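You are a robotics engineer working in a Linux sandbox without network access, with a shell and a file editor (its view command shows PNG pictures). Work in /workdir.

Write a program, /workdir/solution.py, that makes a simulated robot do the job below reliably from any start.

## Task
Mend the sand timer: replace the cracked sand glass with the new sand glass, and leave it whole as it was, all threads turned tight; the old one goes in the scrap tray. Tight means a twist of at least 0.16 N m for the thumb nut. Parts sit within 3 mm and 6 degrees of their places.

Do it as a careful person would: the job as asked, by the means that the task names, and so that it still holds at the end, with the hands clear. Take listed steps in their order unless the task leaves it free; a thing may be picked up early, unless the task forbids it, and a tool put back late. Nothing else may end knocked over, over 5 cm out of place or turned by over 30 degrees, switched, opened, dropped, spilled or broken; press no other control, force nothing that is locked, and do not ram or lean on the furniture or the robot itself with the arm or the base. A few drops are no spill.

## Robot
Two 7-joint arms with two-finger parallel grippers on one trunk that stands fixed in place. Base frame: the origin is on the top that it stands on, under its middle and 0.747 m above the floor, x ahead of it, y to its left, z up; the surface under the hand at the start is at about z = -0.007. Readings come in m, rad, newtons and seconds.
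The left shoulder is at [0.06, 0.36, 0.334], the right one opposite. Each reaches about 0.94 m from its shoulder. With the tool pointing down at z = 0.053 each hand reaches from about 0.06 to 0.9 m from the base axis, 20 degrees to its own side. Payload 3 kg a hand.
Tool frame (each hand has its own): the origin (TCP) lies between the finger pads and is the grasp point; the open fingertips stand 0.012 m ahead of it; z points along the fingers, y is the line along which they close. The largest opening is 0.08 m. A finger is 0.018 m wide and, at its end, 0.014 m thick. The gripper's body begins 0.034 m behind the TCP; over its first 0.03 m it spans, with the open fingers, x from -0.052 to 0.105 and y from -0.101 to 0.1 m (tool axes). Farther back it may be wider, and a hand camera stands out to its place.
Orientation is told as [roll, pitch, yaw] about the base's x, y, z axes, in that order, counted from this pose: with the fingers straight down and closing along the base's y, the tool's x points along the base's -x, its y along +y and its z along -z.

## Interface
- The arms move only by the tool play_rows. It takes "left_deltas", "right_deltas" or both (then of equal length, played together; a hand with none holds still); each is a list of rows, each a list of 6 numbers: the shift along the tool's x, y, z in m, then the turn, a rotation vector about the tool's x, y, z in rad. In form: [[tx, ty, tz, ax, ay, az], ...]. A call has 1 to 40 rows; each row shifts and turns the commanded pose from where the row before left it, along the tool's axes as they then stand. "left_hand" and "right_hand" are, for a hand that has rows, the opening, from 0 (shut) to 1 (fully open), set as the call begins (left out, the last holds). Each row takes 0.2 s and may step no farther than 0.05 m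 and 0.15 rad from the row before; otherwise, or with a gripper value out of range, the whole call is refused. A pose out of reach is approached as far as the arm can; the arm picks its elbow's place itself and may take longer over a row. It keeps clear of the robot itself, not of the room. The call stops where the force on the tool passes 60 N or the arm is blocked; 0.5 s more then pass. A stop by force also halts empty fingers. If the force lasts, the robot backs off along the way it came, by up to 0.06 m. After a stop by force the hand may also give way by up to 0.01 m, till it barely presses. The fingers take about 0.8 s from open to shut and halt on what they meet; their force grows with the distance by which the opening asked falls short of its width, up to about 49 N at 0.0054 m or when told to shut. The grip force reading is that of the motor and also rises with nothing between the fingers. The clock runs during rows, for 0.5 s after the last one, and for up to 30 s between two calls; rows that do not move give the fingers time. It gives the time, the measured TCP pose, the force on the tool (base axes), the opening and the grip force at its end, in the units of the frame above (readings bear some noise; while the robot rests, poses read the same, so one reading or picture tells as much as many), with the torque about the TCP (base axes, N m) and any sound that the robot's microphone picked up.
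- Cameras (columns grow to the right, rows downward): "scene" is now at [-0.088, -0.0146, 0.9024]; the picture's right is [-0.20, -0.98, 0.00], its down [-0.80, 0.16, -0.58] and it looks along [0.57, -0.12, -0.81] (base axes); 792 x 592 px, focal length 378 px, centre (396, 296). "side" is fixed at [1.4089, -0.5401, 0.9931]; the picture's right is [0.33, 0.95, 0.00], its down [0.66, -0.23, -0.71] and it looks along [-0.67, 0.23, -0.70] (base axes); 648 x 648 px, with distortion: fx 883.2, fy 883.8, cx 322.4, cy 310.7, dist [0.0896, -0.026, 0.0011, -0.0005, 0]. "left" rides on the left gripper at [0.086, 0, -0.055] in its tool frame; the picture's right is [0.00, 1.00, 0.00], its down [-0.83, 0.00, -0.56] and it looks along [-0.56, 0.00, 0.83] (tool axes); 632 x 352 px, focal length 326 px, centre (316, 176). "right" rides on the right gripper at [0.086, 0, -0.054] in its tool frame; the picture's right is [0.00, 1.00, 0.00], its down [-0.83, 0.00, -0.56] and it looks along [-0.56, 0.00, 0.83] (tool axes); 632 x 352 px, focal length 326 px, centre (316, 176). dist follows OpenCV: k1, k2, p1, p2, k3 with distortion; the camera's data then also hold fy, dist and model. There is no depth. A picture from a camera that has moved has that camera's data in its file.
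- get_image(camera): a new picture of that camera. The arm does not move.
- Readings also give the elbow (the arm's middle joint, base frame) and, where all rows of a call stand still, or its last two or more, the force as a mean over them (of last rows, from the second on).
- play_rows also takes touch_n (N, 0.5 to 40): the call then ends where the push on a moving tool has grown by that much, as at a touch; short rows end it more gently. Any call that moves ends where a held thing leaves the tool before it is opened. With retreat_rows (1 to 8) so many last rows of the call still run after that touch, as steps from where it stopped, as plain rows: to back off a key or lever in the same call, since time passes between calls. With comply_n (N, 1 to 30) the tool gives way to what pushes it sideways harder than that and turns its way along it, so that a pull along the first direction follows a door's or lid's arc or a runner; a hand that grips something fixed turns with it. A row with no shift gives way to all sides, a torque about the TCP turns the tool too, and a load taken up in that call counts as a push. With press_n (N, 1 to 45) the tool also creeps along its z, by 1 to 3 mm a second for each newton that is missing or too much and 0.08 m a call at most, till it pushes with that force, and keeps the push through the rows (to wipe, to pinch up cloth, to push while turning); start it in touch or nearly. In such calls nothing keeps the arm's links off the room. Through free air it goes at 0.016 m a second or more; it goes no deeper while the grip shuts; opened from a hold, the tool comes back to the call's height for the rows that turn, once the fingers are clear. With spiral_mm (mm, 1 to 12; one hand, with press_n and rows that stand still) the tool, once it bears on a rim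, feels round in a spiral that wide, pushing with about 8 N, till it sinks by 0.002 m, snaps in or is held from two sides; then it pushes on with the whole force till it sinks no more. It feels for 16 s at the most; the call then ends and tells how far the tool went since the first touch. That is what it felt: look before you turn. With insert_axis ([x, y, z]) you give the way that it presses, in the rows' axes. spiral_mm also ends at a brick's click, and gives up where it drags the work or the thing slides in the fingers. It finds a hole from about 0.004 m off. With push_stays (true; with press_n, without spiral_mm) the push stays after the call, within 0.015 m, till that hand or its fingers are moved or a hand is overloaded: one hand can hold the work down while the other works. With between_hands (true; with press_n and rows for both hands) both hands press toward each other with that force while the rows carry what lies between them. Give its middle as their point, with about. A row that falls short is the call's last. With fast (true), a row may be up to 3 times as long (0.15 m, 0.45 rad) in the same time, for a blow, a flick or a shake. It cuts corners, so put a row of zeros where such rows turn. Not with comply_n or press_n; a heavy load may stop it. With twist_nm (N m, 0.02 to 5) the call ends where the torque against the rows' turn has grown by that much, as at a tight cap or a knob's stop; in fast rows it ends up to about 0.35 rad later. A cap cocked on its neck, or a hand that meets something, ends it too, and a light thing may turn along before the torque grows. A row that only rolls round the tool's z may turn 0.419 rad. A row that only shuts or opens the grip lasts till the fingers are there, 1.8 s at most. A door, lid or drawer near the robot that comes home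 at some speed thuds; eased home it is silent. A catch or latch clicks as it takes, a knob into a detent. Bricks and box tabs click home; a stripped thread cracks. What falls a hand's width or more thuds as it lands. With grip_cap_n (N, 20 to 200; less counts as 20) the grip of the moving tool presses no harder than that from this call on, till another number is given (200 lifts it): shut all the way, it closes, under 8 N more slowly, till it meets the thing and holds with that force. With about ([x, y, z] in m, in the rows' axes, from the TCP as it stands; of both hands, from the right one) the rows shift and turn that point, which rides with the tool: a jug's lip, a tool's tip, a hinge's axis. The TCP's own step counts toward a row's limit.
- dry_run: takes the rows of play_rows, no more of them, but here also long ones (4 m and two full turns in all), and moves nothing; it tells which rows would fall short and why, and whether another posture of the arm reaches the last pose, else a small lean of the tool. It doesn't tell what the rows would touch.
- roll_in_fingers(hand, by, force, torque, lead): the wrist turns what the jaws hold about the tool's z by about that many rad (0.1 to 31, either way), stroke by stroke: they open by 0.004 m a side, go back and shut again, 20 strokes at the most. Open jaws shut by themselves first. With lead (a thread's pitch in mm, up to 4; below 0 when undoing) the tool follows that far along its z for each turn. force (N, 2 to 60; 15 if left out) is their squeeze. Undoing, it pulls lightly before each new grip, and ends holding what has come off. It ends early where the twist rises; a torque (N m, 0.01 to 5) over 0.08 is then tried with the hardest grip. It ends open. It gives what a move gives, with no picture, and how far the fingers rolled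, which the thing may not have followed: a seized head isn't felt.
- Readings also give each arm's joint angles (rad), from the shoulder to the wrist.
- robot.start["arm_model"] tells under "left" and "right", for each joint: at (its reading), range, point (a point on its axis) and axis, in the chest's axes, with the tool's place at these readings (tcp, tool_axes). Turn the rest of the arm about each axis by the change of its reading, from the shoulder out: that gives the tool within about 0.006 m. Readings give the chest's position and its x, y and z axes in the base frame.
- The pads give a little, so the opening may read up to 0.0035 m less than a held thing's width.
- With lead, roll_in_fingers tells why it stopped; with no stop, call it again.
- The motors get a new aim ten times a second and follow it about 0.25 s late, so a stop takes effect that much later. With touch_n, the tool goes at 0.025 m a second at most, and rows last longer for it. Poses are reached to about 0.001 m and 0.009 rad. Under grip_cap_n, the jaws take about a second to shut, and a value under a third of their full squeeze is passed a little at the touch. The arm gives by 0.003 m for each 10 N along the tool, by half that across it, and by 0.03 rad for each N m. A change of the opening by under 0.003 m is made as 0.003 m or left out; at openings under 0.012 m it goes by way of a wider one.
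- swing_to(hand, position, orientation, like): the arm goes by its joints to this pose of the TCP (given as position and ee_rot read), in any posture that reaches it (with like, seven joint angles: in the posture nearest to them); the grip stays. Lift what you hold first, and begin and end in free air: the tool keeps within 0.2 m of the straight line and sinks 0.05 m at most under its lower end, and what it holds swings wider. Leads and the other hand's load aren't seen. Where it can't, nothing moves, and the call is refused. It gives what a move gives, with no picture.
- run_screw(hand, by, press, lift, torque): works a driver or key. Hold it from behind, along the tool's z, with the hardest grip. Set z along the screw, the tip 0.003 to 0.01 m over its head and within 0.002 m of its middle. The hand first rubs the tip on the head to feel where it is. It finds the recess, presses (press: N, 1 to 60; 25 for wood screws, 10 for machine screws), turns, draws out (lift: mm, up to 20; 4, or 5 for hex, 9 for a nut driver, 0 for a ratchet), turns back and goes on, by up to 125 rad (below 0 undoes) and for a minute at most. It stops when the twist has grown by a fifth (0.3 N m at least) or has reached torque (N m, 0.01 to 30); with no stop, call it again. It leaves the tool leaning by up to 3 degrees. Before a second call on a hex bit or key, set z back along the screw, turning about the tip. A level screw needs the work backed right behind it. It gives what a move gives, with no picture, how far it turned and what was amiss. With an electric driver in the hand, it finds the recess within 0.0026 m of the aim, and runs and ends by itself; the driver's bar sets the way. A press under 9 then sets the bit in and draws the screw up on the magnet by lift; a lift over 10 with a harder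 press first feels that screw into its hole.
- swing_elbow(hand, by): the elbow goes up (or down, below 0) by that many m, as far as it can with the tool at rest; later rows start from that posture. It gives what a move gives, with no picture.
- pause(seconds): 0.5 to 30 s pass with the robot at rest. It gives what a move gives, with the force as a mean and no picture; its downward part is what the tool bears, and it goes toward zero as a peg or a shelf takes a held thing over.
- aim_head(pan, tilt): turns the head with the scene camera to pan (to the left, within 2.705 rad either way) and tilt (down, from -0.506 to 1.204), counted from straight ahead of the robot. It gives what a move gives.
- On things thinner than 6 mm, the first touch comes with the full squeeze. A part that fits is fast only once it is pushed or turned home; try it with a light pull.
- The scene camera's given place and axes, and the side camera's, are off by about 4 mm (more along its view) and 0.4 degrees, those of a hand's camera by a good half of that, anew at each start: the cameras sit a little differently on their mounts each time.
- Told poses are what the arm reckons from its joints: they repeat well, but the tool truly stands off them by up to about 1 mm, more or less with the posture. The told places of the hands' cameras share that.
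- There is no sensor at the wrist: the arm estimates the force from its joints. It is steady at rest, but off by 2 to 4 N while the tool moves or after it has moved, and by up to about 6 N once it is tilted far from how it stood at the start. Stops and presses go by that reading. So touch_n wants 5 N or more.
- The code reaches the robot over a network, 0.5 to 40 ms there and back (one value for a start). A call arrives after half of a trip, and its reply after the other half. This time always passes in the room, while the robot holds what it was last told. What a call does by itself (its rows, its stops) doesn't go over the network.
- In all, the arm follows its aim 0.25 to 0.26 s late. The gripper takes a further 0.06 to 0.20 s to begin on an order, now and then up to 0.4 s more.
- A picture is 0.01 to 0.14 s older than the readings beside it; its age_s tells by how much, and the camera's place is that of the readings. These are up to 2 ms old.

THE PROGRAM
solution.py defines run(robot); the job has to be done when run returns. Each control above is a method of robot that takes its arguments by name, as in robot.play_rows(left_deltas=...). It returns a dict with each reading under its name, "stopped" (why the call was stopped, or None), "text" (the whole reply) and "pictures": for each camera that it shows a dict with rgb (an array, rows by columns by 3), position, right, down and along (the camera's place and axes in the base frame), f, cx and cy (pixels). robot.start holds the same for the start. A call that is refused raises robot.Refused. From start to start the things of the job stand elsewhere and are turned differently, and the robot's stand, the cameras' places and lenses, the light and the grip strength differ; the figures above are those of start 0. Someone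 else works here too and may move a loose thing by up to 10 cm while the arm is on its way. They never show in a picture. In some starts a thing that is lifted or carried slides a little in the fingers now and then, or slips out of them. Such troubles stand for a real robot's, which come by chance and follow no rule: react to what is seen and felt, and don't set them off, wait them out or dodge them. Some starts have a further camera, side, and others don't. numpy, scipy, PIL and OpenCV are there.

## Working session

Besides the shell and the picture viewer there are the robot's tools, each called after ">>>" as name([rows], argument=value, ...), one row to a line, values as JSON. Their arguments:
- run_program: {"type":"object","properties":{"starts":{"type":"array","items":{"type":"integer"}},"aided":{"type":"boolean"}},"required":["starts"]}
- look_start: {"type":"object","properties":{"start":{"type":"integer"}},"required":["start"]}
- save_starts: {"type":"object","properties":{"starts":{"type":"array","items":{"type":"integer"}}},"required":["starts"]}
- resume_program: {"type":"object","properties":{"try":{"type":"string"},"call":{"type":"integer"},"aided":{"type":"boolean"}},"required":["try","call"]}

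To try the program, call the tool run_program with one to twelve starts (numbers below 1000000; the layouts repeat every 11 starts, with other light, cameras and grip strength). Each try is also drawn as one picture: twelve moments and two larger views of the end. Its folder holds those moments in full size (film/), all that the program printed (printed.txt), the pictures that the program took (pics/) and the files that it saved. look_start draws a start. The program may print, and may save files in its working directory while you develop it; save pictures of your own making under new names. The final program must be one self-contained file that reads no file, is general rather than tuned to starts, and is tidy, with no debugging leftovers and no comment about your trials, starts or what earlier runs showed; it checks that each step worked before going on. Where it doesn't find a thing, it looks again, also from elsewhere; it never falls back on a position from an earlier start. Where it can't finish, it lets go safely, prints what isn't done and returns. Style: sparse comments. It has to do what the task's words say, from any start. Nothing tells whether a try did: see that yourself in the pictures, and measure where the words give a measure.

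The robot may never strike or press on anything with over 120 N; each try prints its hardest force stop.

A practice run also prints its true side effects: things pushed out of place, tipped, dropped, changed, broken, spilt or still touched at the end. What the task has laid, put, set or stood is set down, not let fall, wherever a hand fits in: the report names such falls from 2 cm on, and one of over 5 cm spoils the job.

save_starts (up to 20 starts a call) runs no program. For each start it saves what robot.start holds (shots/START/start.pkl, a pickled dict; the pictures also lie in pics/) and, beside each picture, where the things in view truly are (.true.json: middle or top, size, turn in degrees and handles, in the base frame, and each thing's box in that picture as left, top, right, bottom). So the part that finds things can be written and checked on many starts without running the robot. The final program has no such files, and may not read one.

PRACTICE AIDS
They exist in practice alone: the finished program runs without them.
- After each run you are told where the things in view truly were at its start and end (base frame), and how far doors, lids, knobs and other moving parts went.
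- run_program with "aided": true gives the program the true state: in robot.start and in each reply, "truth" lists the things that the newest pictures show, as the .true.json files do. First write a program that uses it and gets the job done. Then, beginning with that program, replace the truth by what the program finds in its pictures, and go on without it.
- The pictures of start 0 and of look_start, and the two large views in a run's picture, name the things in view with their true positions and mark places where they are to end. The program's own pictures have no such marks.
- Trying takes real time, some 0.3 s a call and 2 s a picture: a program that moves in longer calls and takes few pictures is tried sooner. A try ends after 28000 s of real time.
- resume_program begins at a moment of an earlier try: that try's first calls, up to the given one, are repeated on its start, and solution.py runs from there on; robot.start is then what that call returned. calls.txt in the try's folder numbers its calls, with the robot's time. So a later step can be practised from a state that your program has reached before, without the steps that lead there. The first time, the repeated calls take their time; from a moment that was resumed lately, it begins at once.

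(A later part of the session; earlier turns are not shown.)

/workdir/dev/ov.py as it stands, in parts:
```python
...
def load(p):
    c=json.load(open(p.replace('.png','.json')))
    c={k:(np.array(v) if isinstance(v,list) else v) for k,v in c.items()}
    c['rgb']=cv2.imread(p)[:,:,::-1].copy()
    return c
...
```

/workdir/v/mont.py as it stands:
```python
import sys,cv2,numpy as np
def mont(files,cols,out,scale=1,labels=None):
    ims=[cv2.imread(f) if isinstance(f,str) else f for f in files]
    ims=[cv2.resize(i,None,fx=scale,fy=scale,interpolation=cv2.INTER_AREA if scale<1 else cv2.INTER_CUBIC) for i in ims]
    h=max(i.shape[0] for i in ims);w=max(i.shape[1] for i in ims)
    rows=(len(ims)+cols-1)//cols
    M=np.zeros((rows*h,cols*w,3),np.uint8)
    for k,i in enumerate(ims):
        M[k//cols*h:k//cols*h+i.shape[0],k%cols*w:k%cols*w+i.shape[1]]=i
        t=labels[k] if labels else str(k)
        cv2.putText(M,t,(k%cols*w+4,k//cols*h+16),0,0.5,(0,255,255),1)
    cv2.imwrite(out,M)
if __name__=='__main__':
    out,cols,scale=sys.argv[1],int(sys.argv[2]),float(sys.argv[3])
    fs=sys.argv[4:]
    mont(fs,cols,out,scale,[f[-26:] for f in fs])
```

>>> run_program(starts=[0,1,2,14,4,5,6,7,8,9,10,18], aided=true)

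```text
start 0: the program ran to its end; ended at 51 s after 47 calls; force stops 0; side effects: none; picture: runs/012_start0/film.png
truly, at the start (base frame, m): timer frame middle [0.501, -0.275, 0.078], turned 107.0 degrees; new sand glass middle [0.351, 0.007, 0.059], turned 42.0 degrees; top plate middle [0.501, -0.275, 0.157], turned 107.0 degrees; thumb nut middle [0.458, -0.288, 0.164], turned 107.0 degrees; thumb nut middle [0.534, -0.306, 0.164], turned 107.0 degrees; thumb nut middle [0.511, -0.232, 0.164], turned 107.0 degrees; cracked sand glass middle [0.501, -0.275, 0.081], turned 107.0 degrees; scrap tray top [0.726, -0.397, -0.003], turned 141.0 degrees; timer leaflet middle [0.331, -0.377, 0.126], turned 131.0 degrees
truly, at the end (base frame, m): timer frame middle [0.501, -0.275, 0.078], turned 107.0 degrees; new sand glass middle [0.35, 0.005, 0.059], turned 42.0 degrees; top plate middle [0.501, -0.275, 0.157], turned 107.0 degrees; thumb nut middle [0.458, -0.288, 0.164], turned 107.0 degrees; thumb nut middle [0.533, -0.306, 0.164], turned 107.0 degrees; thumb nut middle [0.511, -0.231, 0.164], turned 107.0 degrees; cracked sand glass middle [0.501, -0.275, 0.081], turned 107.0 degrees; scrap tray top [0.726, -0.397, -0.003], turned 141.0 degrees; spares board middle [0.322, 0.069, 0.0], turned 137.0 degrees; polishing cloth middle [0.055, 0.171, 0.02], its own corners [[0.076, 0.171, -0.006], [-0.023, 0.226, 0.001], [0.077, 0.111, 0.046], [0.117, 0.069, -0.006]], 19% lying open; timer leaflet middle [0.331, -0.377, 0.126], turned 131.0 degrees
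1 49.1 0.0298 1

start 1: the program ran to its end; ended at 48 s after 46 calls; force stops 0; side effects: none; picture: runs/012_start1/film.png
truly, at the start (base frame, m): timer frame middle [0.441, -0.2, 0.083], turned 115.0 degrees; new sand glass middle [0.322, -0.063, 0.064], turned 76.0 degrees; top plate middle [0.441, -0.2, 0.161], turned 115.0 degrees; thumb nut middle [0.401, -0.219, 0.168], turned 115.0 degrees; thumb nut middle [0.478, -0.225, 0.168], turned 115.0 degrees; thumb nut middle [0.445, -0.155, 0.168], turned 115.0 degrees; cracked sand glass middle [0.441, -0.2, 0.086], turned 115.0 degrees; scrap tray top [0.67, -0.399, 0.002], turned 137.0 degrees; scrap tray middle [0.67, -0.399, 0.013], turned 137.0 degrees
truly, at the end (base frame, m): timer frame middle [0.441, -0.199, 0.083], turned 115.0 degrees; new sand glass middle [0.321, -0.063, 0.064], turned 77.0 degrees; top plate middle [0.441, -0.199, 0.161], turned 115.0 degrees; thumb nut middle [0.4, -0.219, 0.168], turned 115.0 degrees; thumb nut middle [0.478, -0.225, 0.168], turned 115.0 degrees; thumb nut middle [0.445, -0.155, 0.168], turned 115.0 degrees; cracked sand glass middle [0.441, -0.199, 0.086], turned 115.0 degrees; scrap tray top [0.67, -0.399, 0.002], turned 137.0 degrees; spares board middle [0.309, 0.012, 0.005], turned 127.0 degrees; timer leaflet middle [0.267, -0.332, 0.13], turned 129.0 degrees; polishing cloth middle [0.067, 0.158, 0.025], its own corners [[0.088, 0.157, -0.001], [-0.009, 0.216, 0.006], [0.086, 0.098, 0.05], [0.124, 0.053, -0.002]], 19% lying open
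1 36.6 0.0285 0

start 2: the program ran to its end; ended at 53 s after 49 calls; force stops 0; side effects: none; picture: runs/012_start2/film.png
truly, at the start (base frame, m): timer frame middle [0.363, 0.07, 0.081], turned 110.0 degrees; new sand glass middle [0.436, 0.281, 0.062], turned -157.0 degrees; top plate middle [0.363, 0.07, 0.159], turned 110.0 degrees; thumb nut middle [0.321, 0.055, 0.166], turned 110.0 degrees; thumb nut middle [0.398, 0.041, 0.166], turned 110.0 degrees; thumb nut middle [0.371, 0.114, 0.166], turned 110.0 degrees; cracked sand glass middle [0.363, 0.07, 0.084], turned 110.0 degrees; scrap tray top [0.39, -0.261, 0.0], turned 54.0 degrees; scrap tray middle [0.39, -0.261, 0.011], turned 54.0 degrees; spares board middle [0.472, 0.321, 0.003], turned 75.0 degrees
truly, at the end (base frame, m): timer frame middle [0.363, 0.07, 0.081], turned 110.0 degrees; new sand glass middle [0.436, 0.28, 0.062], turned -157.0 degrees; top plate middle [0.363, 0.07, 0.159], turned 110.0 degrees; thumb nut middle [0.321, 0.055, 0.166], turned 110.0 degrees; thumb nut middle [0.398, 0.041, 0.166], turned 110.0 degrees; thumb nut middle [0.371, 0.114, 0.166], turned 110.0 degrees; cracked sand glass middle [0.363, 0.07, 0.084], turned 110.0 degrees; scrap tray top [0.39, -0.261, 0.0], turned 54.0 degrees; spares board middle [0.472, 0.321, 0.003], turned 75.0 degrees; polishing cloth middle [0.35, 0.616, 0.023], its own corners [[0.365, 0.6, -0.003], [0.334, 0.709, 0.004], [0.324, 0.558, 0.048], [0.322, 0.499, -0.003]], 19% lying open; timer leaflet middle [0.16, 0.023, 0.128], turned 86.0 degrees
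1 35.5 0.0 0

start 14: the program ran to its end; ended at 47 s after 44 calls; force stops 0; side effects: none; picture: runs/012_start14/film.png
truly, at the start (base frame, m): timer frame middle [0.544, 0.058, 0.081], turned 61.0 degrees; new sand glass middle [0.501, 0.269, 0.062], turned -107.0 degrees; top plate middle [0.544, 0.058, 0.16], turned 61.0 degrees; thumb nut middle [0.504, 0.079, 0.167], turned 61.0 degrees; thumb nut middle [0.545, 0.013, 0.167], turned 61.0 degrees; thumb nut middle [0.582, 0.081, 0.167], turned 61.0 degrees; cracked sand glass middle [0.544, 0.058, 0.084], turned 61.0 degrees; scrap tray top [0.497, -0.222, 0.0], turned 103.0 degrees; scrap tray middle [0.497, -0.222, 0.011], turned 103.0 degrees; spares board middle [0.509, 0.312, 0.003], turned 89.0 degrees
truly, at the end (base frame, m): timer frame middle [0.543, 0.058, 0.081], turned 61.0 degrees; new sand glass middle [0.501, 0.271, 0.062], turned -107.0 degrees; top plate middle [0.543, 0.058, 0.16], turned 61.0 degrees; thumb nut middle [0.504, 0.08, 0.167], turned 61.0 degrees; thumb nut middle [0.544, 0.013, 0.167], turned 61.0 degrees; thumb nut middle [0.582, 0.081, 0.167], turned 61.0 degrees; cracked sand glass middle [0.544, 0.058, 0.084], turned 61.0 degrees; scrap tray top [0.497, -0.222, 0.0], turned 103.0 degrees; spares board middle [0.509, 0.312, 0.003], turned 89.0 degrees; polishing cloth middle [0.352, 0.603, 0.023], its own corners [[0.367, 0.587, -0.003], [0.336, 0.697, 0.004], [0.325, 0.545, 0.049], [0.323, 0.487, -0.003]], 19% lying open; timer leaflet middle [0.173, 0.021, 0.129], turned 83.0 degrees
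0 34.4 0.0292 0

start 4: the program ran to its end; ended at 43 s after 43 calls; force stops 0; side effects: none; picture: runs/012_start4/film.png
truly, at the start (base frame, m): timer frame middle [0.36, 0.055, 0.083], turned 123.0 degrees; new sand glass middle [0.419, 0.228, 0.064], turned 56.0 degrees; top plate middle [0.36, 0.054, 0.161], turned 123.0 degrees; thumb nut middle [0.322, 0.03, 0.168], turned 123.0 degrees; thumb nut middle [0.4, 0.034, 0.168], turned 123.0 degrees; thumb nut middle [0.357, 0.099, 0.168], turned 123.0 degrees; cracked sand glass middle [0.36, 0.055, 0.086], turned 123.0 degrees; scrap tray top [0.414, -0.284, 0.002], turned 112.0 degrees; scrap tray middle [0.414, -0.284, 0.013], turned 112.0 degrees; spares board middle [0.439, 0.283, 0.005], turned 97.0 degrees
truly, at the end (base frame, m): timer frame middle [0.36, 0.055, 0.083], turned 123.0 degrees; new sand glass middle [0.42, 0.228, 0.064], turned 56.0 degrees; top plate middle [0.36, 0.054, 0.161], turned 123.0 degrees; thumb nut middle [0.322, 0.03, 0.168], turned 123.0 degrees; thumb nut middle [0.4, 0.034, 0.168], turned 123.0 degrees; thumb nut middle [0.357, 0.099, 0.168], turned 123.0 degrees; cracked sand glass middle [0.36, 0.055, 0.086], turned 123.0 degrees; scrap tray top [0.414, -0.284, 0.002], turned 112.0 degrees; spares board middle [0.439, 0.283, 0.005], turned 97.0 degrees; timer leaflet middle [0.164, 0.021, 0.131], turned 95.0 degrees; polishing cloth middle [0.282, 0.53, 0.025], its own corners [[0.299, 0.516, -0.001], [0.255, 0.621, 0.006], [0.262, 0.469, 0.05], [0.267, 0.411, -0.001]], 19% lying open
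0 36.3 0.0296 0

start 5: the program ran to its end; ended at 46 s after 46 calls; force stops 0; side effects: none; picture: runs/012_start5/film.png
truly, at the start (base frame, m): timer frame middle [0.472, -0.207, 0.081], turned 170.0 degrees; new sand glass middle [0.343, 0.012, 0.061], turned 110.0 degrees; top plate middle [0.472, -0.207, 0.159], turned 170.0 degrees; thumb nut middle [0.465, -0.252, 0.166], turned 170.0 degrees; thumb nut middle [0.514, -0.191, 0.166], turned 170.0 degrees; thumb nut middle [0.437, -0.178, 0.166], turned 170.0 degrees; cracked sand glass middle [0.472, -0.207, 0.083], turned 170.0 degrees; scrap tray top [0.754, -0.347, -0.001], turned 108.0 degrees; timer leaflet middle [0.278, -0.292, 0.128], turned 137.0 degrees; spares board middle [0.354, 0.063, 0.002], turned 112.0 degrees
truly, at the end (base frame, m): timer frame middle [0.472, -0.208, 0.081], turned 171.0 degrees; new sand glass middle [0.345, 0.011, 0.061], turned 109.0 degrees; top plate middle [0.472, -0.208, 0.159], turned 171.0 degrees; thumb nut middle [0.465, -0.252, 0.166], turned 171.0 degrees; thumb nut middle [0.514, -0.192, 0.166], turned 171.0 degrees; thumb nut middle [0.437, -0.179, 0.166], turned 171.0 degrees; cracked sand glass middle [0.472, -0.207, 0.083], turned 171.0 degrees; scrap tray top [0.754, -0.347, -0.001], turned 108.0 degrees; spares board middle [0.354, 0.063, 0.002], turned 112.0 degrees; timer leaflet middle [0.278, -0.292, 0.128], turned 137.0 degrees; polishing cloth middle [0.041, 0.158, 0.023], its own corners [[0.062, 0.16, -0.004], [-0.041, 0.206, 0.004], [0.068, 0.101, 0.048], [0.112, 0.062, -0.004]], 19% lying open
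0 18.3 0.0 1

start 6: the program ran to its end; ended at 48 s after 46 calls; force stops 0; side effects: none; picture: runs/012_start6/film.png
truly, at the start (base frame, m): timer frame middle [0.425, -0.062, 0.077], turned 112.0 degrees; new sand glass middle [0.54, 0.219, 0.058], turned 4.0 degrees; top plate middle [0.425, -0.062, 0.155], turned 112.0 degrees; thumb nut middle [0.383, -0.079, 0.162], turned 112.0 degrees; thumb nut middle [0.46, -0.089, 0.162], turned 112.0 degrees; thumb nut middle [0.431, -0.017, 0.162], turned 112.0 degrees; cracked sand glass middle [0.425, -0.062, 0.08], turned 112.0 degrees; scrap tray top [0.502, -0.276, -0.004], turned 67.0 degrees; scrap tray middle [0.502, -0.276, 0.007], turned 67.0 degrees; spares board middle [0.516, 0.294, -0.001], turned 82.0 degrees; timer leaflet middle [0.192, 0.068, 0.125], turned 81.0 degrees
truly, at the end (base frame, m): timer frame middle [0.425, -0.062, 0.077], turned 112.0 degrees; new sand glass middle [0.54, 0.221, 0.058], turned 4.0 degrees; top plate middle [0.425, -0.062, 0.155], turned 112.0 degrees; thumb nut middle [0.383, -0.079, 0.162], turned 112.0 degrees; thumb nut middle [0.46, -0.089, 0.162], turned 112.0 degrees; thumb nut middle [0.431, -0.017, 0.162], turned 112.0 degrees; cracked sand glass middle [0.425, -0.062, 0.08], turned 112.0 degrees; scrap tray top [0.502, -0.276, -0.004], turned 67.0 degrees; spares board middle [0.516, 0.294, -0.001], turned 82.0 degrees; timer leaflet middle [0.192, 0.068, 0.125], turned 81.0 degrees; polishing cloth middle [0.359, 0.565, 0.019], its own corners [[0.374, 0.549, -0.007], [0.343, 0.658, 0.0], [0.332, 0.507, 0.044], [0.33, 0.448, -0.007]], 19% lying open
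1 58.3 0.0291 1

start 7: the program ran to its end; ended at 49 s after 47 calls; force stops 0; side effects: none; picture: runs/012_start7/film.png
truly, at the start (base frame, m): timer frame middle [0.499, 0.13, 0.081], turned 133.0 degrees; new sand glass middle [0.411, 0.318, 0.061], turned -158.0 degrees; top plate middle [0.498, 0.13, 0.159], turned 133.0 degrees; thumb nut middle [0.466, 0.099, 0.166], turned 133.0 degrees; thumb nut middle [0.542, 0.117, 0.166], turned 133.0 degrees; thumb nut middle [0.488, 0.174, 0.166], turned 133.0 degrees; cracked sand glass middle [0.499, 0.13, 0.083], turned 133.0 degrees; scrap tray top [0.49, -0.223, -0.001], turned 104.0 degrees; spares board middle [0.439, 0.363, 0.002], turned 88.0 degrees; scrap tray middle [0.49, -0.223, 0.01], turned 104.0 degrees
truly, at the end (base frame, m): timer frame middle [0.498, 0.13, 0.081], turned 134.0 degrees; new sand glass middle [0.411, 0.319, 0.061], turned -158.0 degrees; top plate middle [0.498, 0.13, 0.159], turned 134.0 degrees; thumb nut middle [0.465, 0.099, 0.166], turned 134.0 degrees; thumb nut middle [0.541, 0.117, 0.166], turned 134.0 degrees; thumb nut middle [0.488, 0.174, 0.166], turned 134.0 degrees; cracked sand glass middle [0.498, 0.13, 0.083], turned 134.0 degrees; scrap tray top [0.49, -0.223, -0.001], turned 104.0 degrees; spares board middle [0.439, 0.363, 0.002], turned 88.0 degrees; polishing cloth middle [0.337, 0.627, 0.023], its own corners [[0.352, 0.612, -0.004], [0.319, 0.721, 0.004], [0.312, 0.569, 0.048], [0.311, 0.51, -0.004]], 19% lying open; timer leaflet middle [0.199, 0.019, 0.128], turned 77.0 degrees
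1 64.5 0.0286 0

start 8: the program ran to its end; ended at 50 s after 45 calls; force stops 0; side effects: none; picture: runs/012_start8/film.png
truly, at the start (base frame, m): timer frame middle [0.498, -0.215, 0.075], turned 59.0 degrees; new sand glass middle [0.362, -0.012, 0.056], turned -26.0 degrees; top plate middle [0.498, -0.215, 0.154], turned 59.0 degrees; thumb nut middle [0.459, -0.192, 0.161], turned 59.0 degrees; thumb nut middle [0.497, -0.26, 0.161], turned 59.0 degrees; thumb nut middle [0.537, -0.193, 0.161], turned 59.0 degrees; cracked sand glass middle [0.498, -0.215, 0.078], turned 59.0 degrees; scrap tray top [0.661, -0.448, -0.006], turned 126.0 degrees; timer leaflet middle [0.249, -0.305, 0.123], turned 130.0 degrees; scrap tray middle [0.661, -0.448, 0.005], turned 126.0 degrees
truly, at the end (base frame, m): timer frame middle [0.498, -0.215, 0.075], turned 59.0 degrees; new sand glass middle [0.362, -0.011, 0.056], turned -26.0 degrees; top plate middle [0.498, -0.215, 0.154], turned 59.0 degrees; thumb nut middle [0.459, -0.192, 0.161], turned 59.0 degrees; thumb nut middle [0.498, -0.26, 0.161], turned 59.0 degrees; thumb nut middle [0.537, -0.193, 0.161], turned 59.0 degrees; cracked sand glass middle [0.498, -0.215, 0.078], turned 59.0 degrees; scrap tray top [0.661, -0.448, -0.006], turned 126.0 degrees; spares board middle [0.33, 0.028, -0.003], turned 119.0 degrees; timer leaflet middle [0.249, -0.305, 0.123], turned 130.0 degrees; polishing cloth middle [0.073, 0.154, 0.017], its own corners [[0.094, 0.152, -0.009], [-0.002, 0.212, -0.002], [0.092, 0.093, 0.043], [0.13, 0.049, -0.009]], 19% lying open
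0 32.4 0.0295 0

start 9: the program ran to its end; ended at 47 s after 44 calls; force stops 0; side effects: none; picture: runs/012_start9/film.png
truly, at the start (base frame, m): timer frame middle [0.448, -0.053, 0.076], turned 48.0 degrees; new sand glass middle [0.372, 0.283, 0.057], turned 82.0 degrees; top plate middle [0.448, -0.053, 0.154], turned 48.0 degrees; thumb nut middle [0.415, -0.023, 0.161], turned 48.0 degrees; thumb nut middle [0.439, -0.097, 0.161], turned 48.0 degrees; thumb nut middle [0.491, -0.039, 0.161], turned 48.0 degrees; cracked sand glass middle [0.448, -0.053, 0.079], turned 48.0 degrees; scrap tray top [0.517, -0.245, -0.005], turned 63.0 degrees; scrap tray middle [0.517, -0.245, 0.006], turned 63.0 degrees
truly, at the end (base frame, m): timer frame middle [0.448, -0.053, 0.076], turned 48.0 degrees; new sand glass middle [0.372, 0.282, 0.057], turned 81.0 degrees; top plate middle [0.448, -0.053, 0.154], turned 48.0 degrees; thumb nut middle [0.415, -0.023, 0.161], turned 48.0 degrees; thumb nut middle [0.439, -0.097, 0.161], turned 48.0 degrees; thumb nut middle [0.491, -0.039, 0.161], turned 48.0 degrees; cracked sand glass middle [0.448, -0.053, 0.079], turned 48.0 degrees; scrap tray top [0.517, -0.245, -0.005], turned 63.0 degrees; spares board middle [0.387, 0.347, -0.002], turned 84.0 degrees; timer leaflet middle [0.211, -0.028, 0.123], turned 93.0 degrees; polishing cloth middle [0.265, 0.605, 0.018], its own corners [[0.282, 0.592, -0.008], [0.234, 0.695, -0.001], [0.248, 0.543, 0.043], [0.255, 0.485, -0.009]], 19% lying open
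0 31.9 0.0294 0

start 10: the program ran to its end; ended at 53 s after 48 calls; force stops 0; side effects: none; picture: runs/012_start10/film.png
truly, at the start (base frame, m): timer frame middle [0.503, 0.062, 0.079], turned 133.0 degrees; new sand glass middle [0.433, 0.357, 0.06], turned 76.0 degrees; top plate middle [0.503, 0.062, 0.157], turned 133.0 degrees; thumb nut middle [0.47, 0.031, 0.164], turned 133.0 degrees; thumb nut middle [0.546, 0.049, 0.164], turned 133.0 degrees; thumb nut middle [0.493, 0.106, 0.164], turned 133.0 degrees; cracked sand glass middle [0.503, 0.062, 0.082], turned 133.0 degrees; scrap tray top [0.514, -0.151, -0.002], turned 130.0 degrees; scrap tray middle [0.514, -0.151, 0.009], turned 130.0 degrees
truly, at the end (base frame, m): timer frame middle [0.503, 0.062, 0.079], turned 133.0 degrees; new sand glass middle [0.434, 0.357, 0.06], turned 76.0 degrees; top plate middle [0.503, 0.062, 0.157], turned 133.0 degrees; thumb nut middle [0.47, 0.031, 0.164], turned 133.0 degrees; thumb nut middle [0.546, 0.049, 0.164], turned 133.0 degrees; thumb nut middle [0.493, 0.106, 0.164], turned 133.0 degrees; cracked sand glass middle [0.503, 0.062, 0.082], turned 133.0 degrees; scrap tray top [0.514, -0.151, -0.002], turned 130.0 degrees; spares board middle [0.418, 0.416, 0.001], turned 95.0 degrees; polishing cloth middle [0.254, 0.659, 0.021], its own corners [[0.271, 0.645, -0.005], [0.224, 0.749, 0.002], [0.236, 0.597, 0.046], [0.242, 0.539, -0.005]], 19% lying open; timer leaflet middle [0.207, 0.016, 0.127], turned 95.0 degrees
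1 64.1 0.0298 0

start 18: the program ran to its end; ended at 52 s after 48 calls; force stops 0; side effects: none; picture: runs/012_start18/film.png
truly, at the start (base frame, m): timer frame middle [0.499, 0.13, 0.081], turned 133.0 degrees; new sand glass middle [0.411, 0.318, 0.061], turned -158.0 degrees; top plate middle [0.498, 0.13, 0.159], turned 133.0 degrees; thumb nut middle [0.466, 0.099, 0.166], turned 133.0 degrees; thumb nut middle [0.542, 0.117, 0.166], turned 133.0 degrees; thumb nut middle [0.488, 0.174, 0.166], turned 133.0 degrees; cracked sand glass middle [0.499, 0.13, 0.083], turned 133.0 degrees; scrap tray top [0.49, -0.223, -0.001], turned 104.0 degrees; scrap tray middle [0.49, -0.223, 0.01], turned 104.0 degrees; spares board middle [0.439, 0.363, 0.002], turned 88.0 degrees
truly, at the end (base frame, m): timer frame middle [0.499, 0.13, 0.081], turned 133.0 degrees; new sand glass middle [0.411, 0.319, 0.061], turned -158.0 degrees; top plate middle [0.499, 0.13, 0.159], turned 133.0 degrees; thumb nut middle [0.466, 0.099, 0.166], turned 133.0 degrees; thumb nut middle [0.542, 0.117, 0.166], turned 133.0 degrees; thumb nut middle [0.488, 0.174, 0.166], turned 133.0 degrees; cracked sand glass middle [0.499, 0.13, 0.083], turned 133.0 degrees; scrap tray top [0.49, -0.223, -0.001], turned 104.0 degrees; spares board middle [0.439, 0.363, 0.002], turned 88.0 degrees; polishing cloth middle [0.337, 0.627, 0.023], its own corners [[0.352, 0.612, -0.004], [0.319, 0.721, 0.004], [0.312, 0.569, 0.048], [0.311, 0.51, -0.004]], 19% lying open; timer leaflet middle [0.199, 0.019, 0.128], turned 77.0 degrees
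1 37.4 0.0292 1
```

```bash
cd /workdir; for s in 2 5 0; do echo == $s; tail -13 runs/012_start$s/log.txt | cut -c1-330; done; grep -h -E "stopped|leant|heard" runs/012_start*/log.txt | grep -v "changed by as much" | cut -c1-60,130-330
```

```text
== 2
38 settle 43.7 p [0.4369,0.2806,0.1566] e [0.7,-0.8,0.9] [-0.002,0.002,-0.21] F [-0.7,-0.6,0.8] T [0.13,-0.06,0.04] 0.0439 0.0
39 settle 44.5 p [0.4357,0.2818,0.1554] e [0.4,-0,0.3] [-0.002,0,-0.21] F [-1.2,-0.4,1.4] T [0.12,-0.2,0.06] 0.0439 0.1
40 pic left
41 by 45.8 p [0.4352,0.2815,0.1216] e [-0.8,0.5,-0.4] [-0.002,0.002,-0.212] F [-1,-1,0.5] T [0.04,-0.23,0.08] 0.0439 0.1
42 grip 47.0 p [0.435,0.2816,0.1214] e [-1,0.6,-0.6] [-0.002,0.002,-0.212] F [-0.9,-1,0.6] T [0.02,-0.24,0.07] 0.0294 48.9
43 pic left
44 by 48.1 p [0.4346,0.2821,0.1816] e [-1.4,1.1,-0.4] [0,0,-0.212] F [-0.6,-0.3,0.2] T [-0.11,-0.13,-0.1] 0.0 35.5 stopped in row 3 (left hand): the held thing left the tool; the commanded pose is now the measured one
45 pic left
       new san[0.436,0.28,0.062] y-157 t0
46 by 49.3 p [0.4346,0.2819,0.1318] e [0,-0.2,0.2] [-0.002,0.002,-0.212] F [-1.8,-0.6,3] T [0.05,-0.32,0.08] 0.0 35.0
47 by 50.3 p [0.4346,0.2819,0.1318] e [0,-0.2,15.2] [-0.002,0.002,-0.212] F [-1.3,0.5,0.7] T [-0.08,-0.15,0.11] 0.0 35.0 stopped in row 2 (left hand): the force on the tool changed by as much as was asked; the commanded pose now lies on the row's line, as far along as the tool got
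48 grip 51.6 p [0.4346,0.2819,0.1319] e [0,0,0.1] [-0.002,0.002,-0.21] F [-0.7,0.4,0.5] T [-0.05,-0.05,0.08] 0.0451 0.0
49 by 52.6 p [0.4349,0.2821,0.2117] e [0.3,0.2,-0.1] [0,0,-0.212] F [0.2,-0.7,-0.4] T [-0.02,0.02,-0.08] 0.0451 0.1
== 5
35 settle 37.2 p [0.3428,0.0121,0.1555] e [-0.1,0.2,0.5] [0.002,0,-0.892] F [0.7,2,0.3] T [-0.21,0.09,0.18] 0.044 0.2
36 settle 37.9 p [0.3428,0.0121,0.1556] e [-0.3,0.3,0.1] [0.002,0,-0.892] F [0.7,2,0.4] T [-0.21,0.09,0.18] 0.044 0.3
37 pic left
38 by 39.2 p [0.3427,0.012,0.122] e [-0.3,0,0] [0,0,-0.892] F [0.6,0.9,-0.1] T [-0.18,0,0.17] 0.044 0.1
39 grip 40.5 p [0.3427,0.012,0.1221] e [-0.3,0,0.1] [0,-0.002,-0.892] F [0.3,0.3,-0.3] T [-0.08,-0.05,0.11] 0.0293 34.4
40 pic left
41 by 41.9 p [0.3431,0.0122,0.1813] e [0.1,0.2,-0.7] [0.002,0.002,-0.892] F [-0.9,1,0] T [-0.21,-0.09,-0.03] 0.0 18.3 stopped in row 3 (left hand): the held thing left the tool; the commanded pose is now the measured one
42 pic left
       new san[0.345,0.011,0.061] y109 t1
43 by 43.0 p [0.343,0.0123,0.1314] e [-0.1,0.1,0.1] [0.002,0.002,-0.892] F [0.5,2,4.4] T [-0.25,0.02,0.19] 0.0 18.8
44 by 44.0 p [0.3431,0.0122,0.1316] e [0,0,15.3] [0.002,0,-0.892] F [0.4,1,1] T [-0.21,-0.13,0.14] 0.0 18.2 stopped in row 2 (left hand): the force on the tool changed by as much as was asked; the commanded pose now lies on the row's line, as far along as the tool got
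45 grip 45.1 p [0.3431,0.0122,0.1314] e [0,0,-0.2] [0.002,0,-0.892] F [0.1,1.1,0.6] T [-0.23,-0.05,0.12] 0.0452 0.0
46 by 46.2 p [0.3423,0.0122,0.2117] e [-0.8,0,0.1] [0.002,0,-0.892] F [-0.9,1.3,-1] T [-0.13,-0.07,-0.24] 0.0452 0.1
== 0
36 settle 40.8 p [0.3511,0.0071,0.1536] e [1.2,1,0.4] [0,0,-0.884] F [2.6,0.4,0.6] T [-0.13,0.23,0.04] 0.0439 0.1
37 settle 41.5 p [0.3511,0.0071,0.1535] e [1.3,1.1,0.9] [0,0,-0.885] F [2.7,0.3,0.5] T [-0.13,0.24,0.05] 0.0439 0.1
38 pic left
39 by 42.8 p [0.3509,0.0073,0.1192] e [-0.1,0.3,0.2] [0,0,-0.883] F [1.8,-0.1,0.5] T [-0.07,0.15,0.1] 0.0439 0.1
40 grip 44.3 p [0.3509,0.0073,0.1191] e [-0.1,0.3,0.1] [0,0,-0.883] F [0.6,-0.8,0.6] T [0.02,0.06,0.08] 0.0298 49.5
41 pic left
42 by 46.1 p [0.3509,0.0062,0.1784] e [-0.1,-0.8,-0.6] [0,0,-0.883] F [-0.3,2.2,-0.2] T [-0.21,0.04,-0.08] 0.0298 49.1
43 pic left
       new san[0.351,0.006,0.119] y42 t1
44 by 47.3 p [0.3508,0.0061,0.1286] e [-0.2,-0.9,-0.4] [0,-0.002,-0.883] F [-1.3,-0.2,0.4] T [0.01,-0.02,0.05] 0.0298 48.4
45 by 49.4 p [0.3511,0.0056,0.119] e [0.1,-1.4,5] [0,0,-0.883] F [0,2.3,2.2] T [-0.16,0,0.06] 0.0298 48.9 stopped in row 8 (left hand): the force on the tool changed by as much as was asked; the commanded pose now lies on the row's line, as far along as the tool got
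46 grip 50.3 p [0.3511,0.0057,0.1189] e [0,0.1,-0.1] [0,0,-0.883] F [0.2,2.1,1.6] T [-0.18,0.01,0.05] 0.0449 0.2
47 by 51.5 p [0.3508,0.0062,0.1996] e [-0.3,0.6,0.6] [0,0,-0.883] F [-0.5,2.7,1.6] T [-0.19,0.03,-0.12] 0.0449 0.0
44 by 48.1 p [0.4346,0.2821,0.1816] e [-1.4,1.1,-0.4] [0,0,- 3 (left hand): the held thing left the tool; the commanded pose is now the measured one
41 by 41.9 p [0.3431,0.0122,0.1813] e [0.1,0.2,-0.7] [0.002,row 3 (left hand): the held thing left the tool; the commanded pose is now the measured one
```

```bash
cd /workdir; cat > dev/ds.py <<'E'
import json,glob,os
def pics(run='012',tag=None,starts=None):
    out=[]
    for d in sorted(glob.glob(f'/workdir/runs/{run}_start*'),key=lambda d:int(d.split('start')[1])):
        s=int(d.split('start')[1])
        if starts and s not in starts: continue
        if not os.path.exists(d+'/truth.json'): continue
        T=json.load(open(d+'/truth.json'))
        for n,t in T.items():
            if tag and t['tag'] not in (tag if isinstance(tag,(list,tuple)) else [tag]): continue
            f=glob.glob(f'{d}/pics/{int(n):03d}_*.png')
            if f: out.append((s,f[0],t))
    return out
E
python3 - <<'E'
import sys; sys.path[:0]=['dev','v']
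from ds import *; from mont import mont
L=[f for s,f,t in pics(tag=['glass_near','glass_grip','glass_held'],starts=[2,5,0])]
mont(L,3,'v/a.png',0.8,[f[13:] for f in L])
E
```

```text
Traceback (most recent call last):
  File "<stdin>", line 4, in <module>
  File "/workdir/v/mont.py", line 5, in mont
    h=max(i.shape[0] for i in ims);w=max(i.shape[1] for i in ims)
ValueError: max() iterable argument is empty
```

View /workdir/v/a.png

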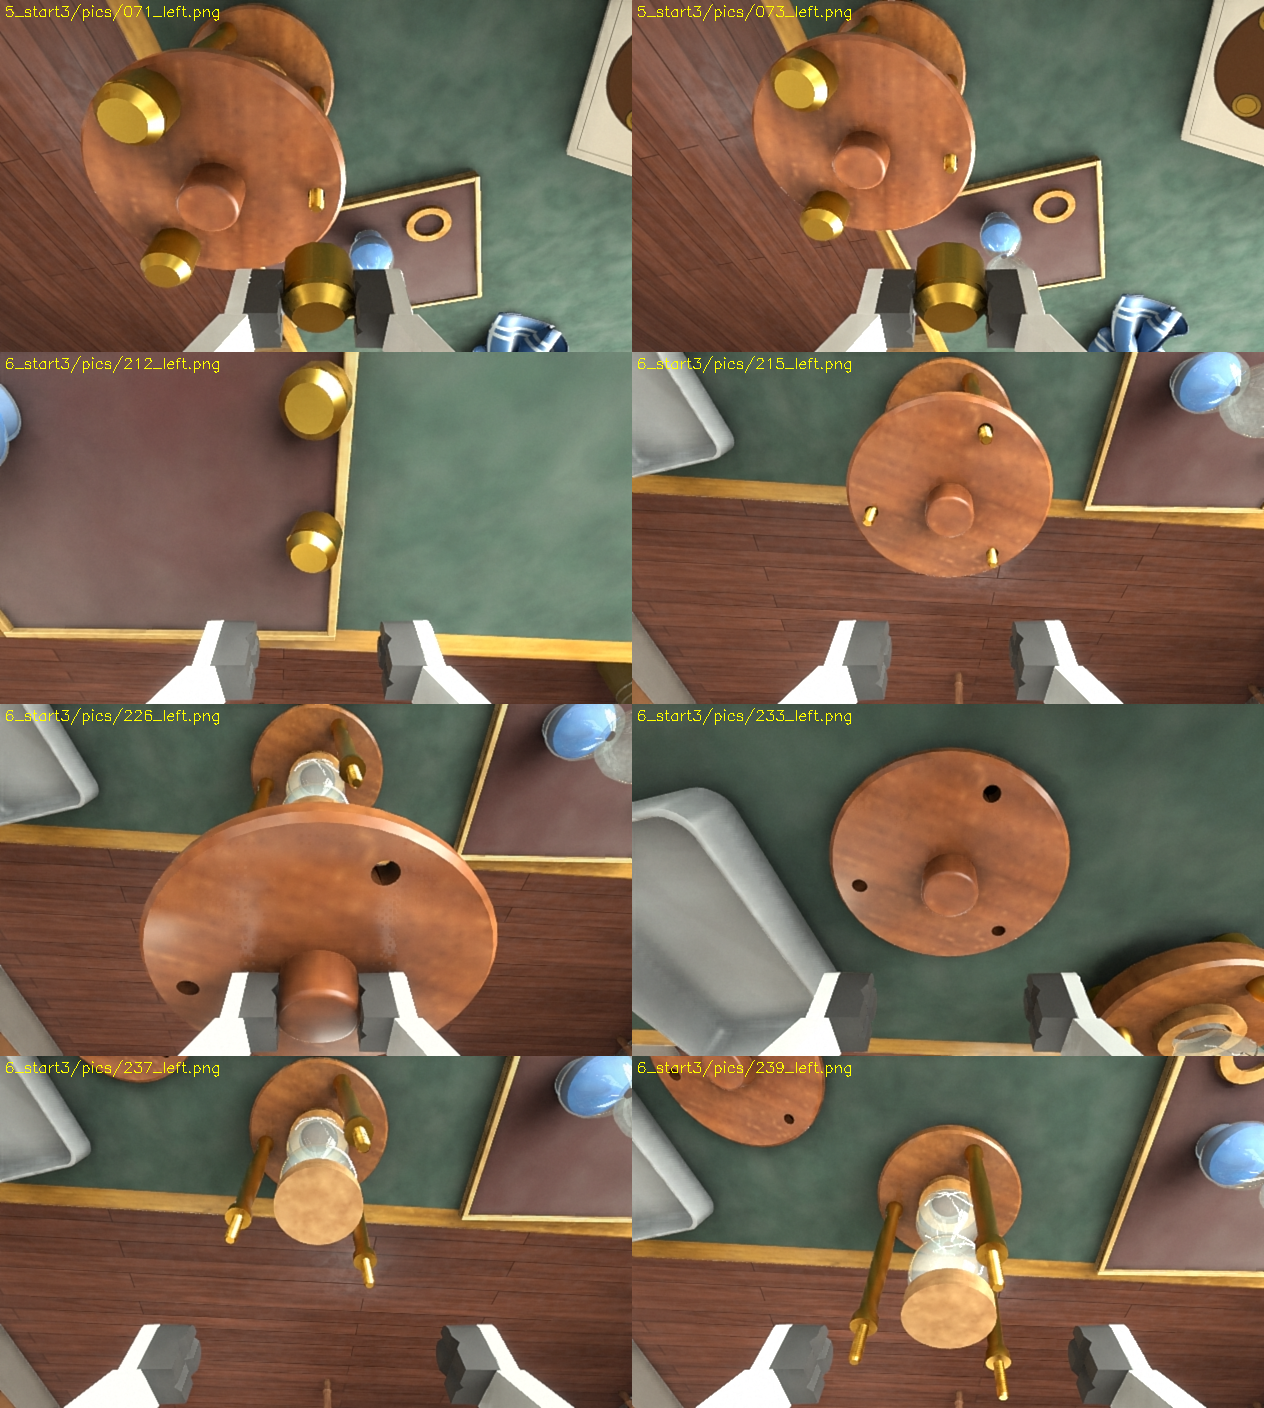

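```bash
cd /workdir; ls runs/012_start2 runs/012_start2/pics | tr '\n' ' '; cat runs/012_start2/printed.txt | head; head -c 600 runs/012_start2/calls.txt
```

```text
runs/012_start2: calls.txt film film.png log.txt pics printed.txt solution.py truth.json  runs/012_start2/pics: 000_left.json 000_left.png 000_right.json 000_right.png 000_scene.json 000_scene.png 000_side.json 000_side.png 005_left.json 005_left.png 007_left.json 007_left.png 009_left.json 009_left.png 012_left.json 012_left.png 014_left.json 014_left.png 016_left.json 016_left.png 021_left.json 021_left.png 023_left.json 023_left.png 030_right.json 030_right.png 034_scene.json 034_scene.png 036_left.json 036_left.png 039_left.json 039_left.png 041_left.json 041_left.png 047_left.json 047_left.png 050_left.json 050_left.png 052_left.json 052_left.png 1 35.5 0.0 0
1 1.2 s play_rows
2 4.2 s play_rows
3 6.4 s play_rows
4 6.4 s get_image
5 7.7 s play_rows
6 7.8 s get_image
7 9.1 s play_rows
8 9.1 s get_image
9 11.8 s play_rows
10 11.8 s get_image
11 13.3 s play_rows
12 13.3 s get_image
13 15.2 s play_rows
14 15.3 s get_image
15 16.0 s play_rows
16 16.8 s play_rows
17 17.9 s play_rows
18 17.9 s get_image
19 19.1 s play_rows
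20 19.1 s get_image
21 20.0 s play_rows
22 21.2 s play_rows
23 22.7 s play_rows
24 26.2 s play_rows
25 28.9 s play_rows
26 29.0 s get_image
27 30.3 s play_rows
28 33.6 s play_rows
29 33.6 s get_image
30 37.0 s play_rows
31 37.0 s get_ima
```

```bash
cd /workdir; cat > dev/ds.py <<'E'
import json,glob,os
def pics(run='012',tag=None,starts=None):
    out=[]
    for d in sorted(glob.glob(f'/workdir/runs/{run}_start*'),key=lambda d:int(d.split('start')[1])):
        s=int(d.split('start')[1])
        if starts and s not in starts: continue
        if not os.path.exists(d+'/truth.json'): continue
        T=json.load(open(d+'/truth.json'))
        F=sorted([f for f in glob.glob(d+'/pics/*.png') if not os.path.basename(f).startswith('000')],key=lambda f:int(os.path.basename(f).split('_')[0]))
        for f,t in zip(F,T.values()):
            if tag and t['tag'] not in (tag if isinstance(tag,(list,tuple)) else [tag]): continue
            out.append((s,f,t))
    return out
E
python3 - <<'E'
import sys; sys.path[:0]=['dev','v']
from ds import *; from mont import mont
L=[f for s,f,t in pics(tag=['glass_near','glass_grip','glass_held'],starts=[2,5,0])]
mont(L,3,'v/b.png',0.8,[f[13:] for f in L])
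E
```

```text
(no output)
```

View /workdir/v/b.png

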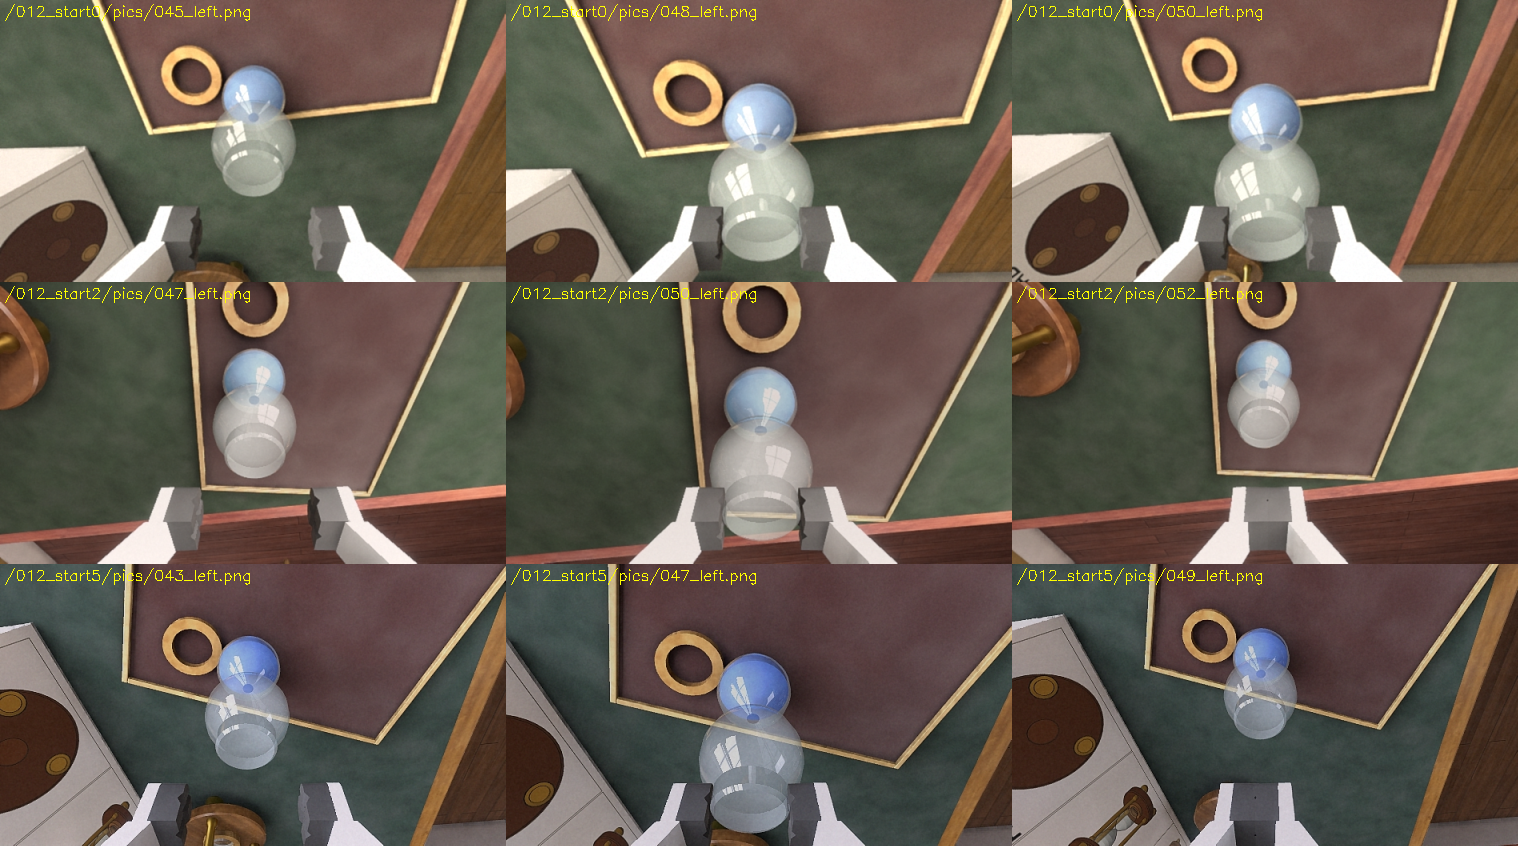

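```bash
cd /workdir; python3 - <<'E'
import sys,cv2; sys.path[:0]=['dev','v']
from ds import *; from mont import mont
L=[f for s,f,t in pics(tag=['nut_near'])][::2]
mont([cv2.imread(f)[:,60:572] for f in L],3,'v/b.png',1,[f[17:] for f in L])
E
```

```text
(no output)
```

View /workdir/v/b.png

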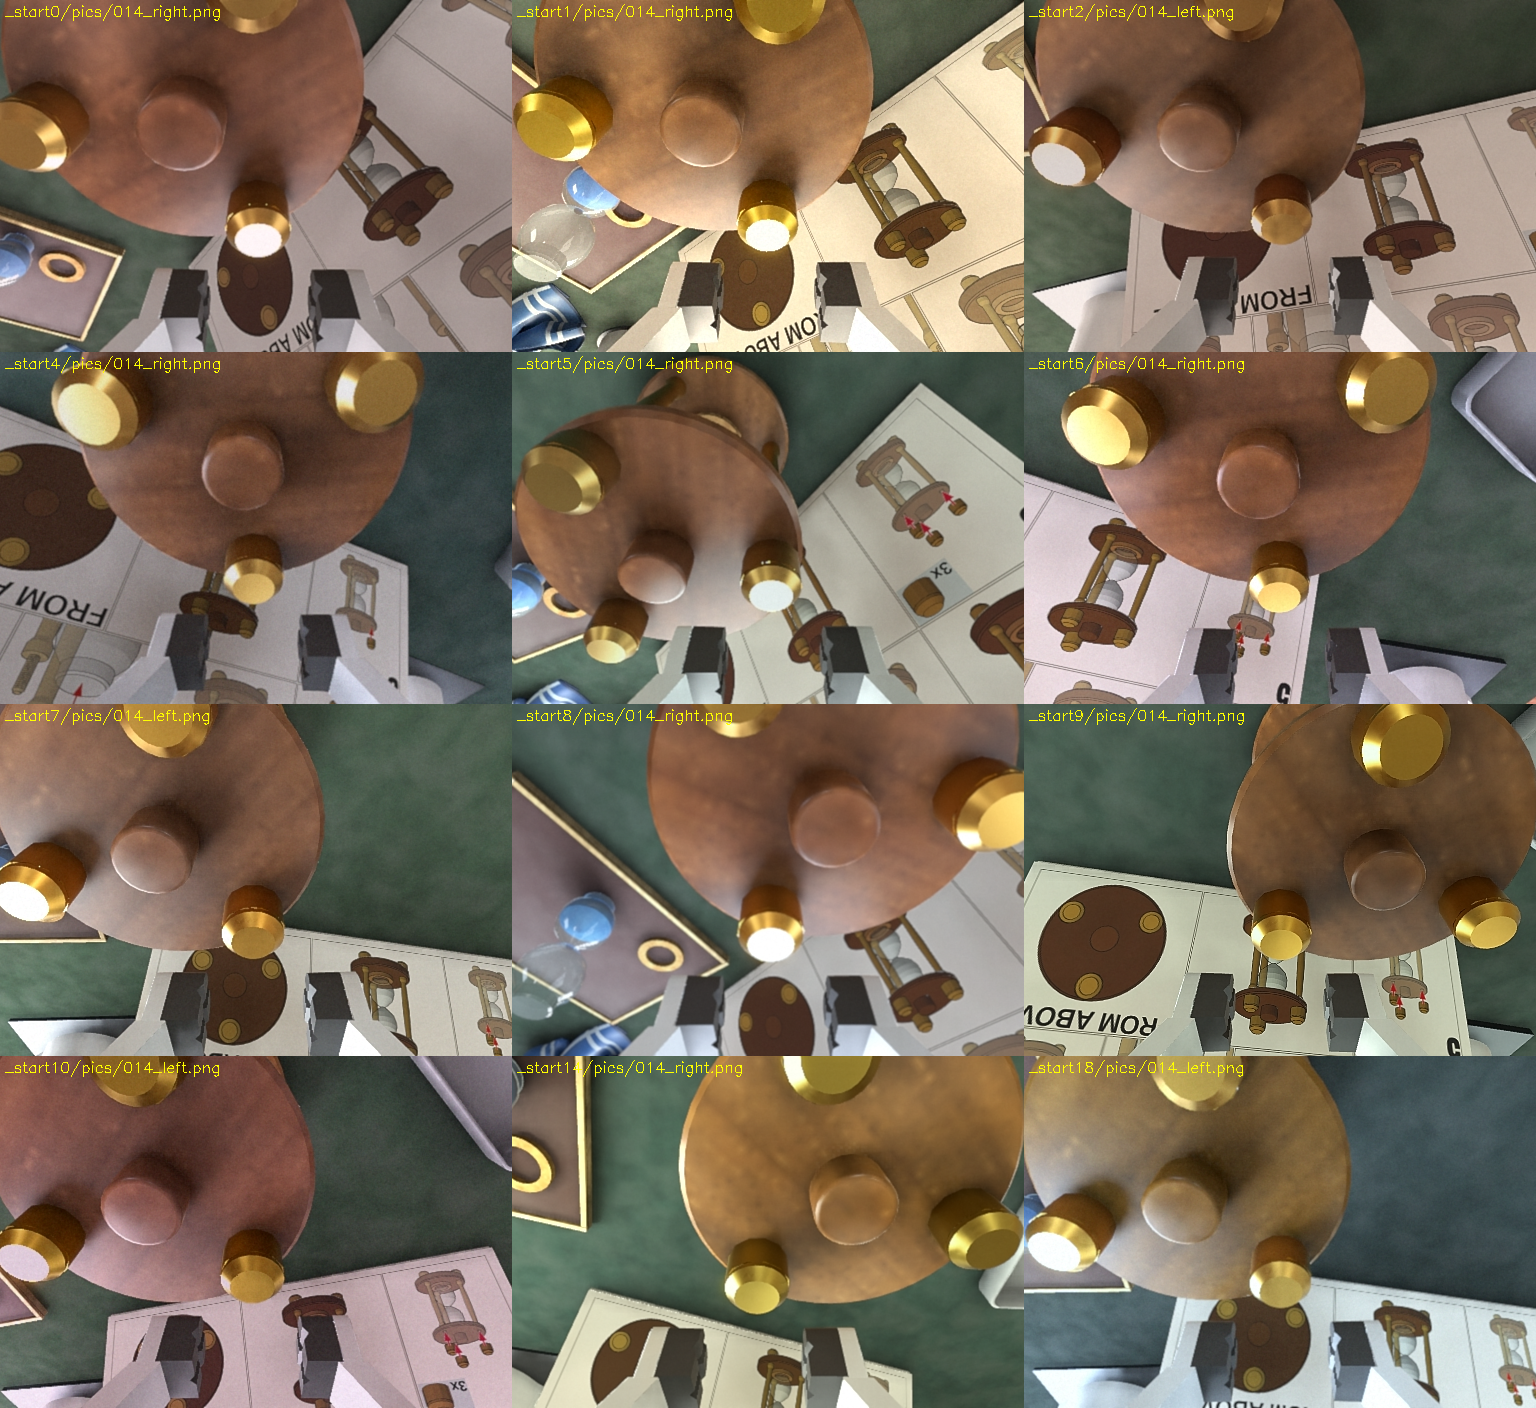

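```bash
cd /workdir; python3 - <<'E'
import sys,cv2; sys.path[:0]=['dev','v']
from mont import mont
import numpy as np
a=cv2.imread('runs/002_start3/pics/014_left.png')[40:352,210:420]
b=cv2.imread('runs/006_start3/pics/239_left.png')[50:352,200:410]
c=cv2.imread('runs/002_start3/pics/020_left.png')[50:352,220:430]
mont([a,b,c],3,'v/b.png',2.8)
E
ls runs/007_start3/pics/*.png | xargs -n1 basename | tr '\n' ' '
```

```text
241_side.png 242_left.png 247_left.png 250_left.png 254_left.png 260_left.png 264_left.png 267_left.png 272_left.png 275_left.png 280_left.png 285_left.png 289_left.png 292_left.png 294_left.png 301_left.png 304_left.png 308_left.png 310_left.png 312_left.png 317_left.png 322_left.png 325_left.png 330_left.png 333_left.png 338_left.png 343_left.png 348_left.png 351_left.png 356_left.png 359_left.png 364_left.png 368_left.png 371_left.png 
```

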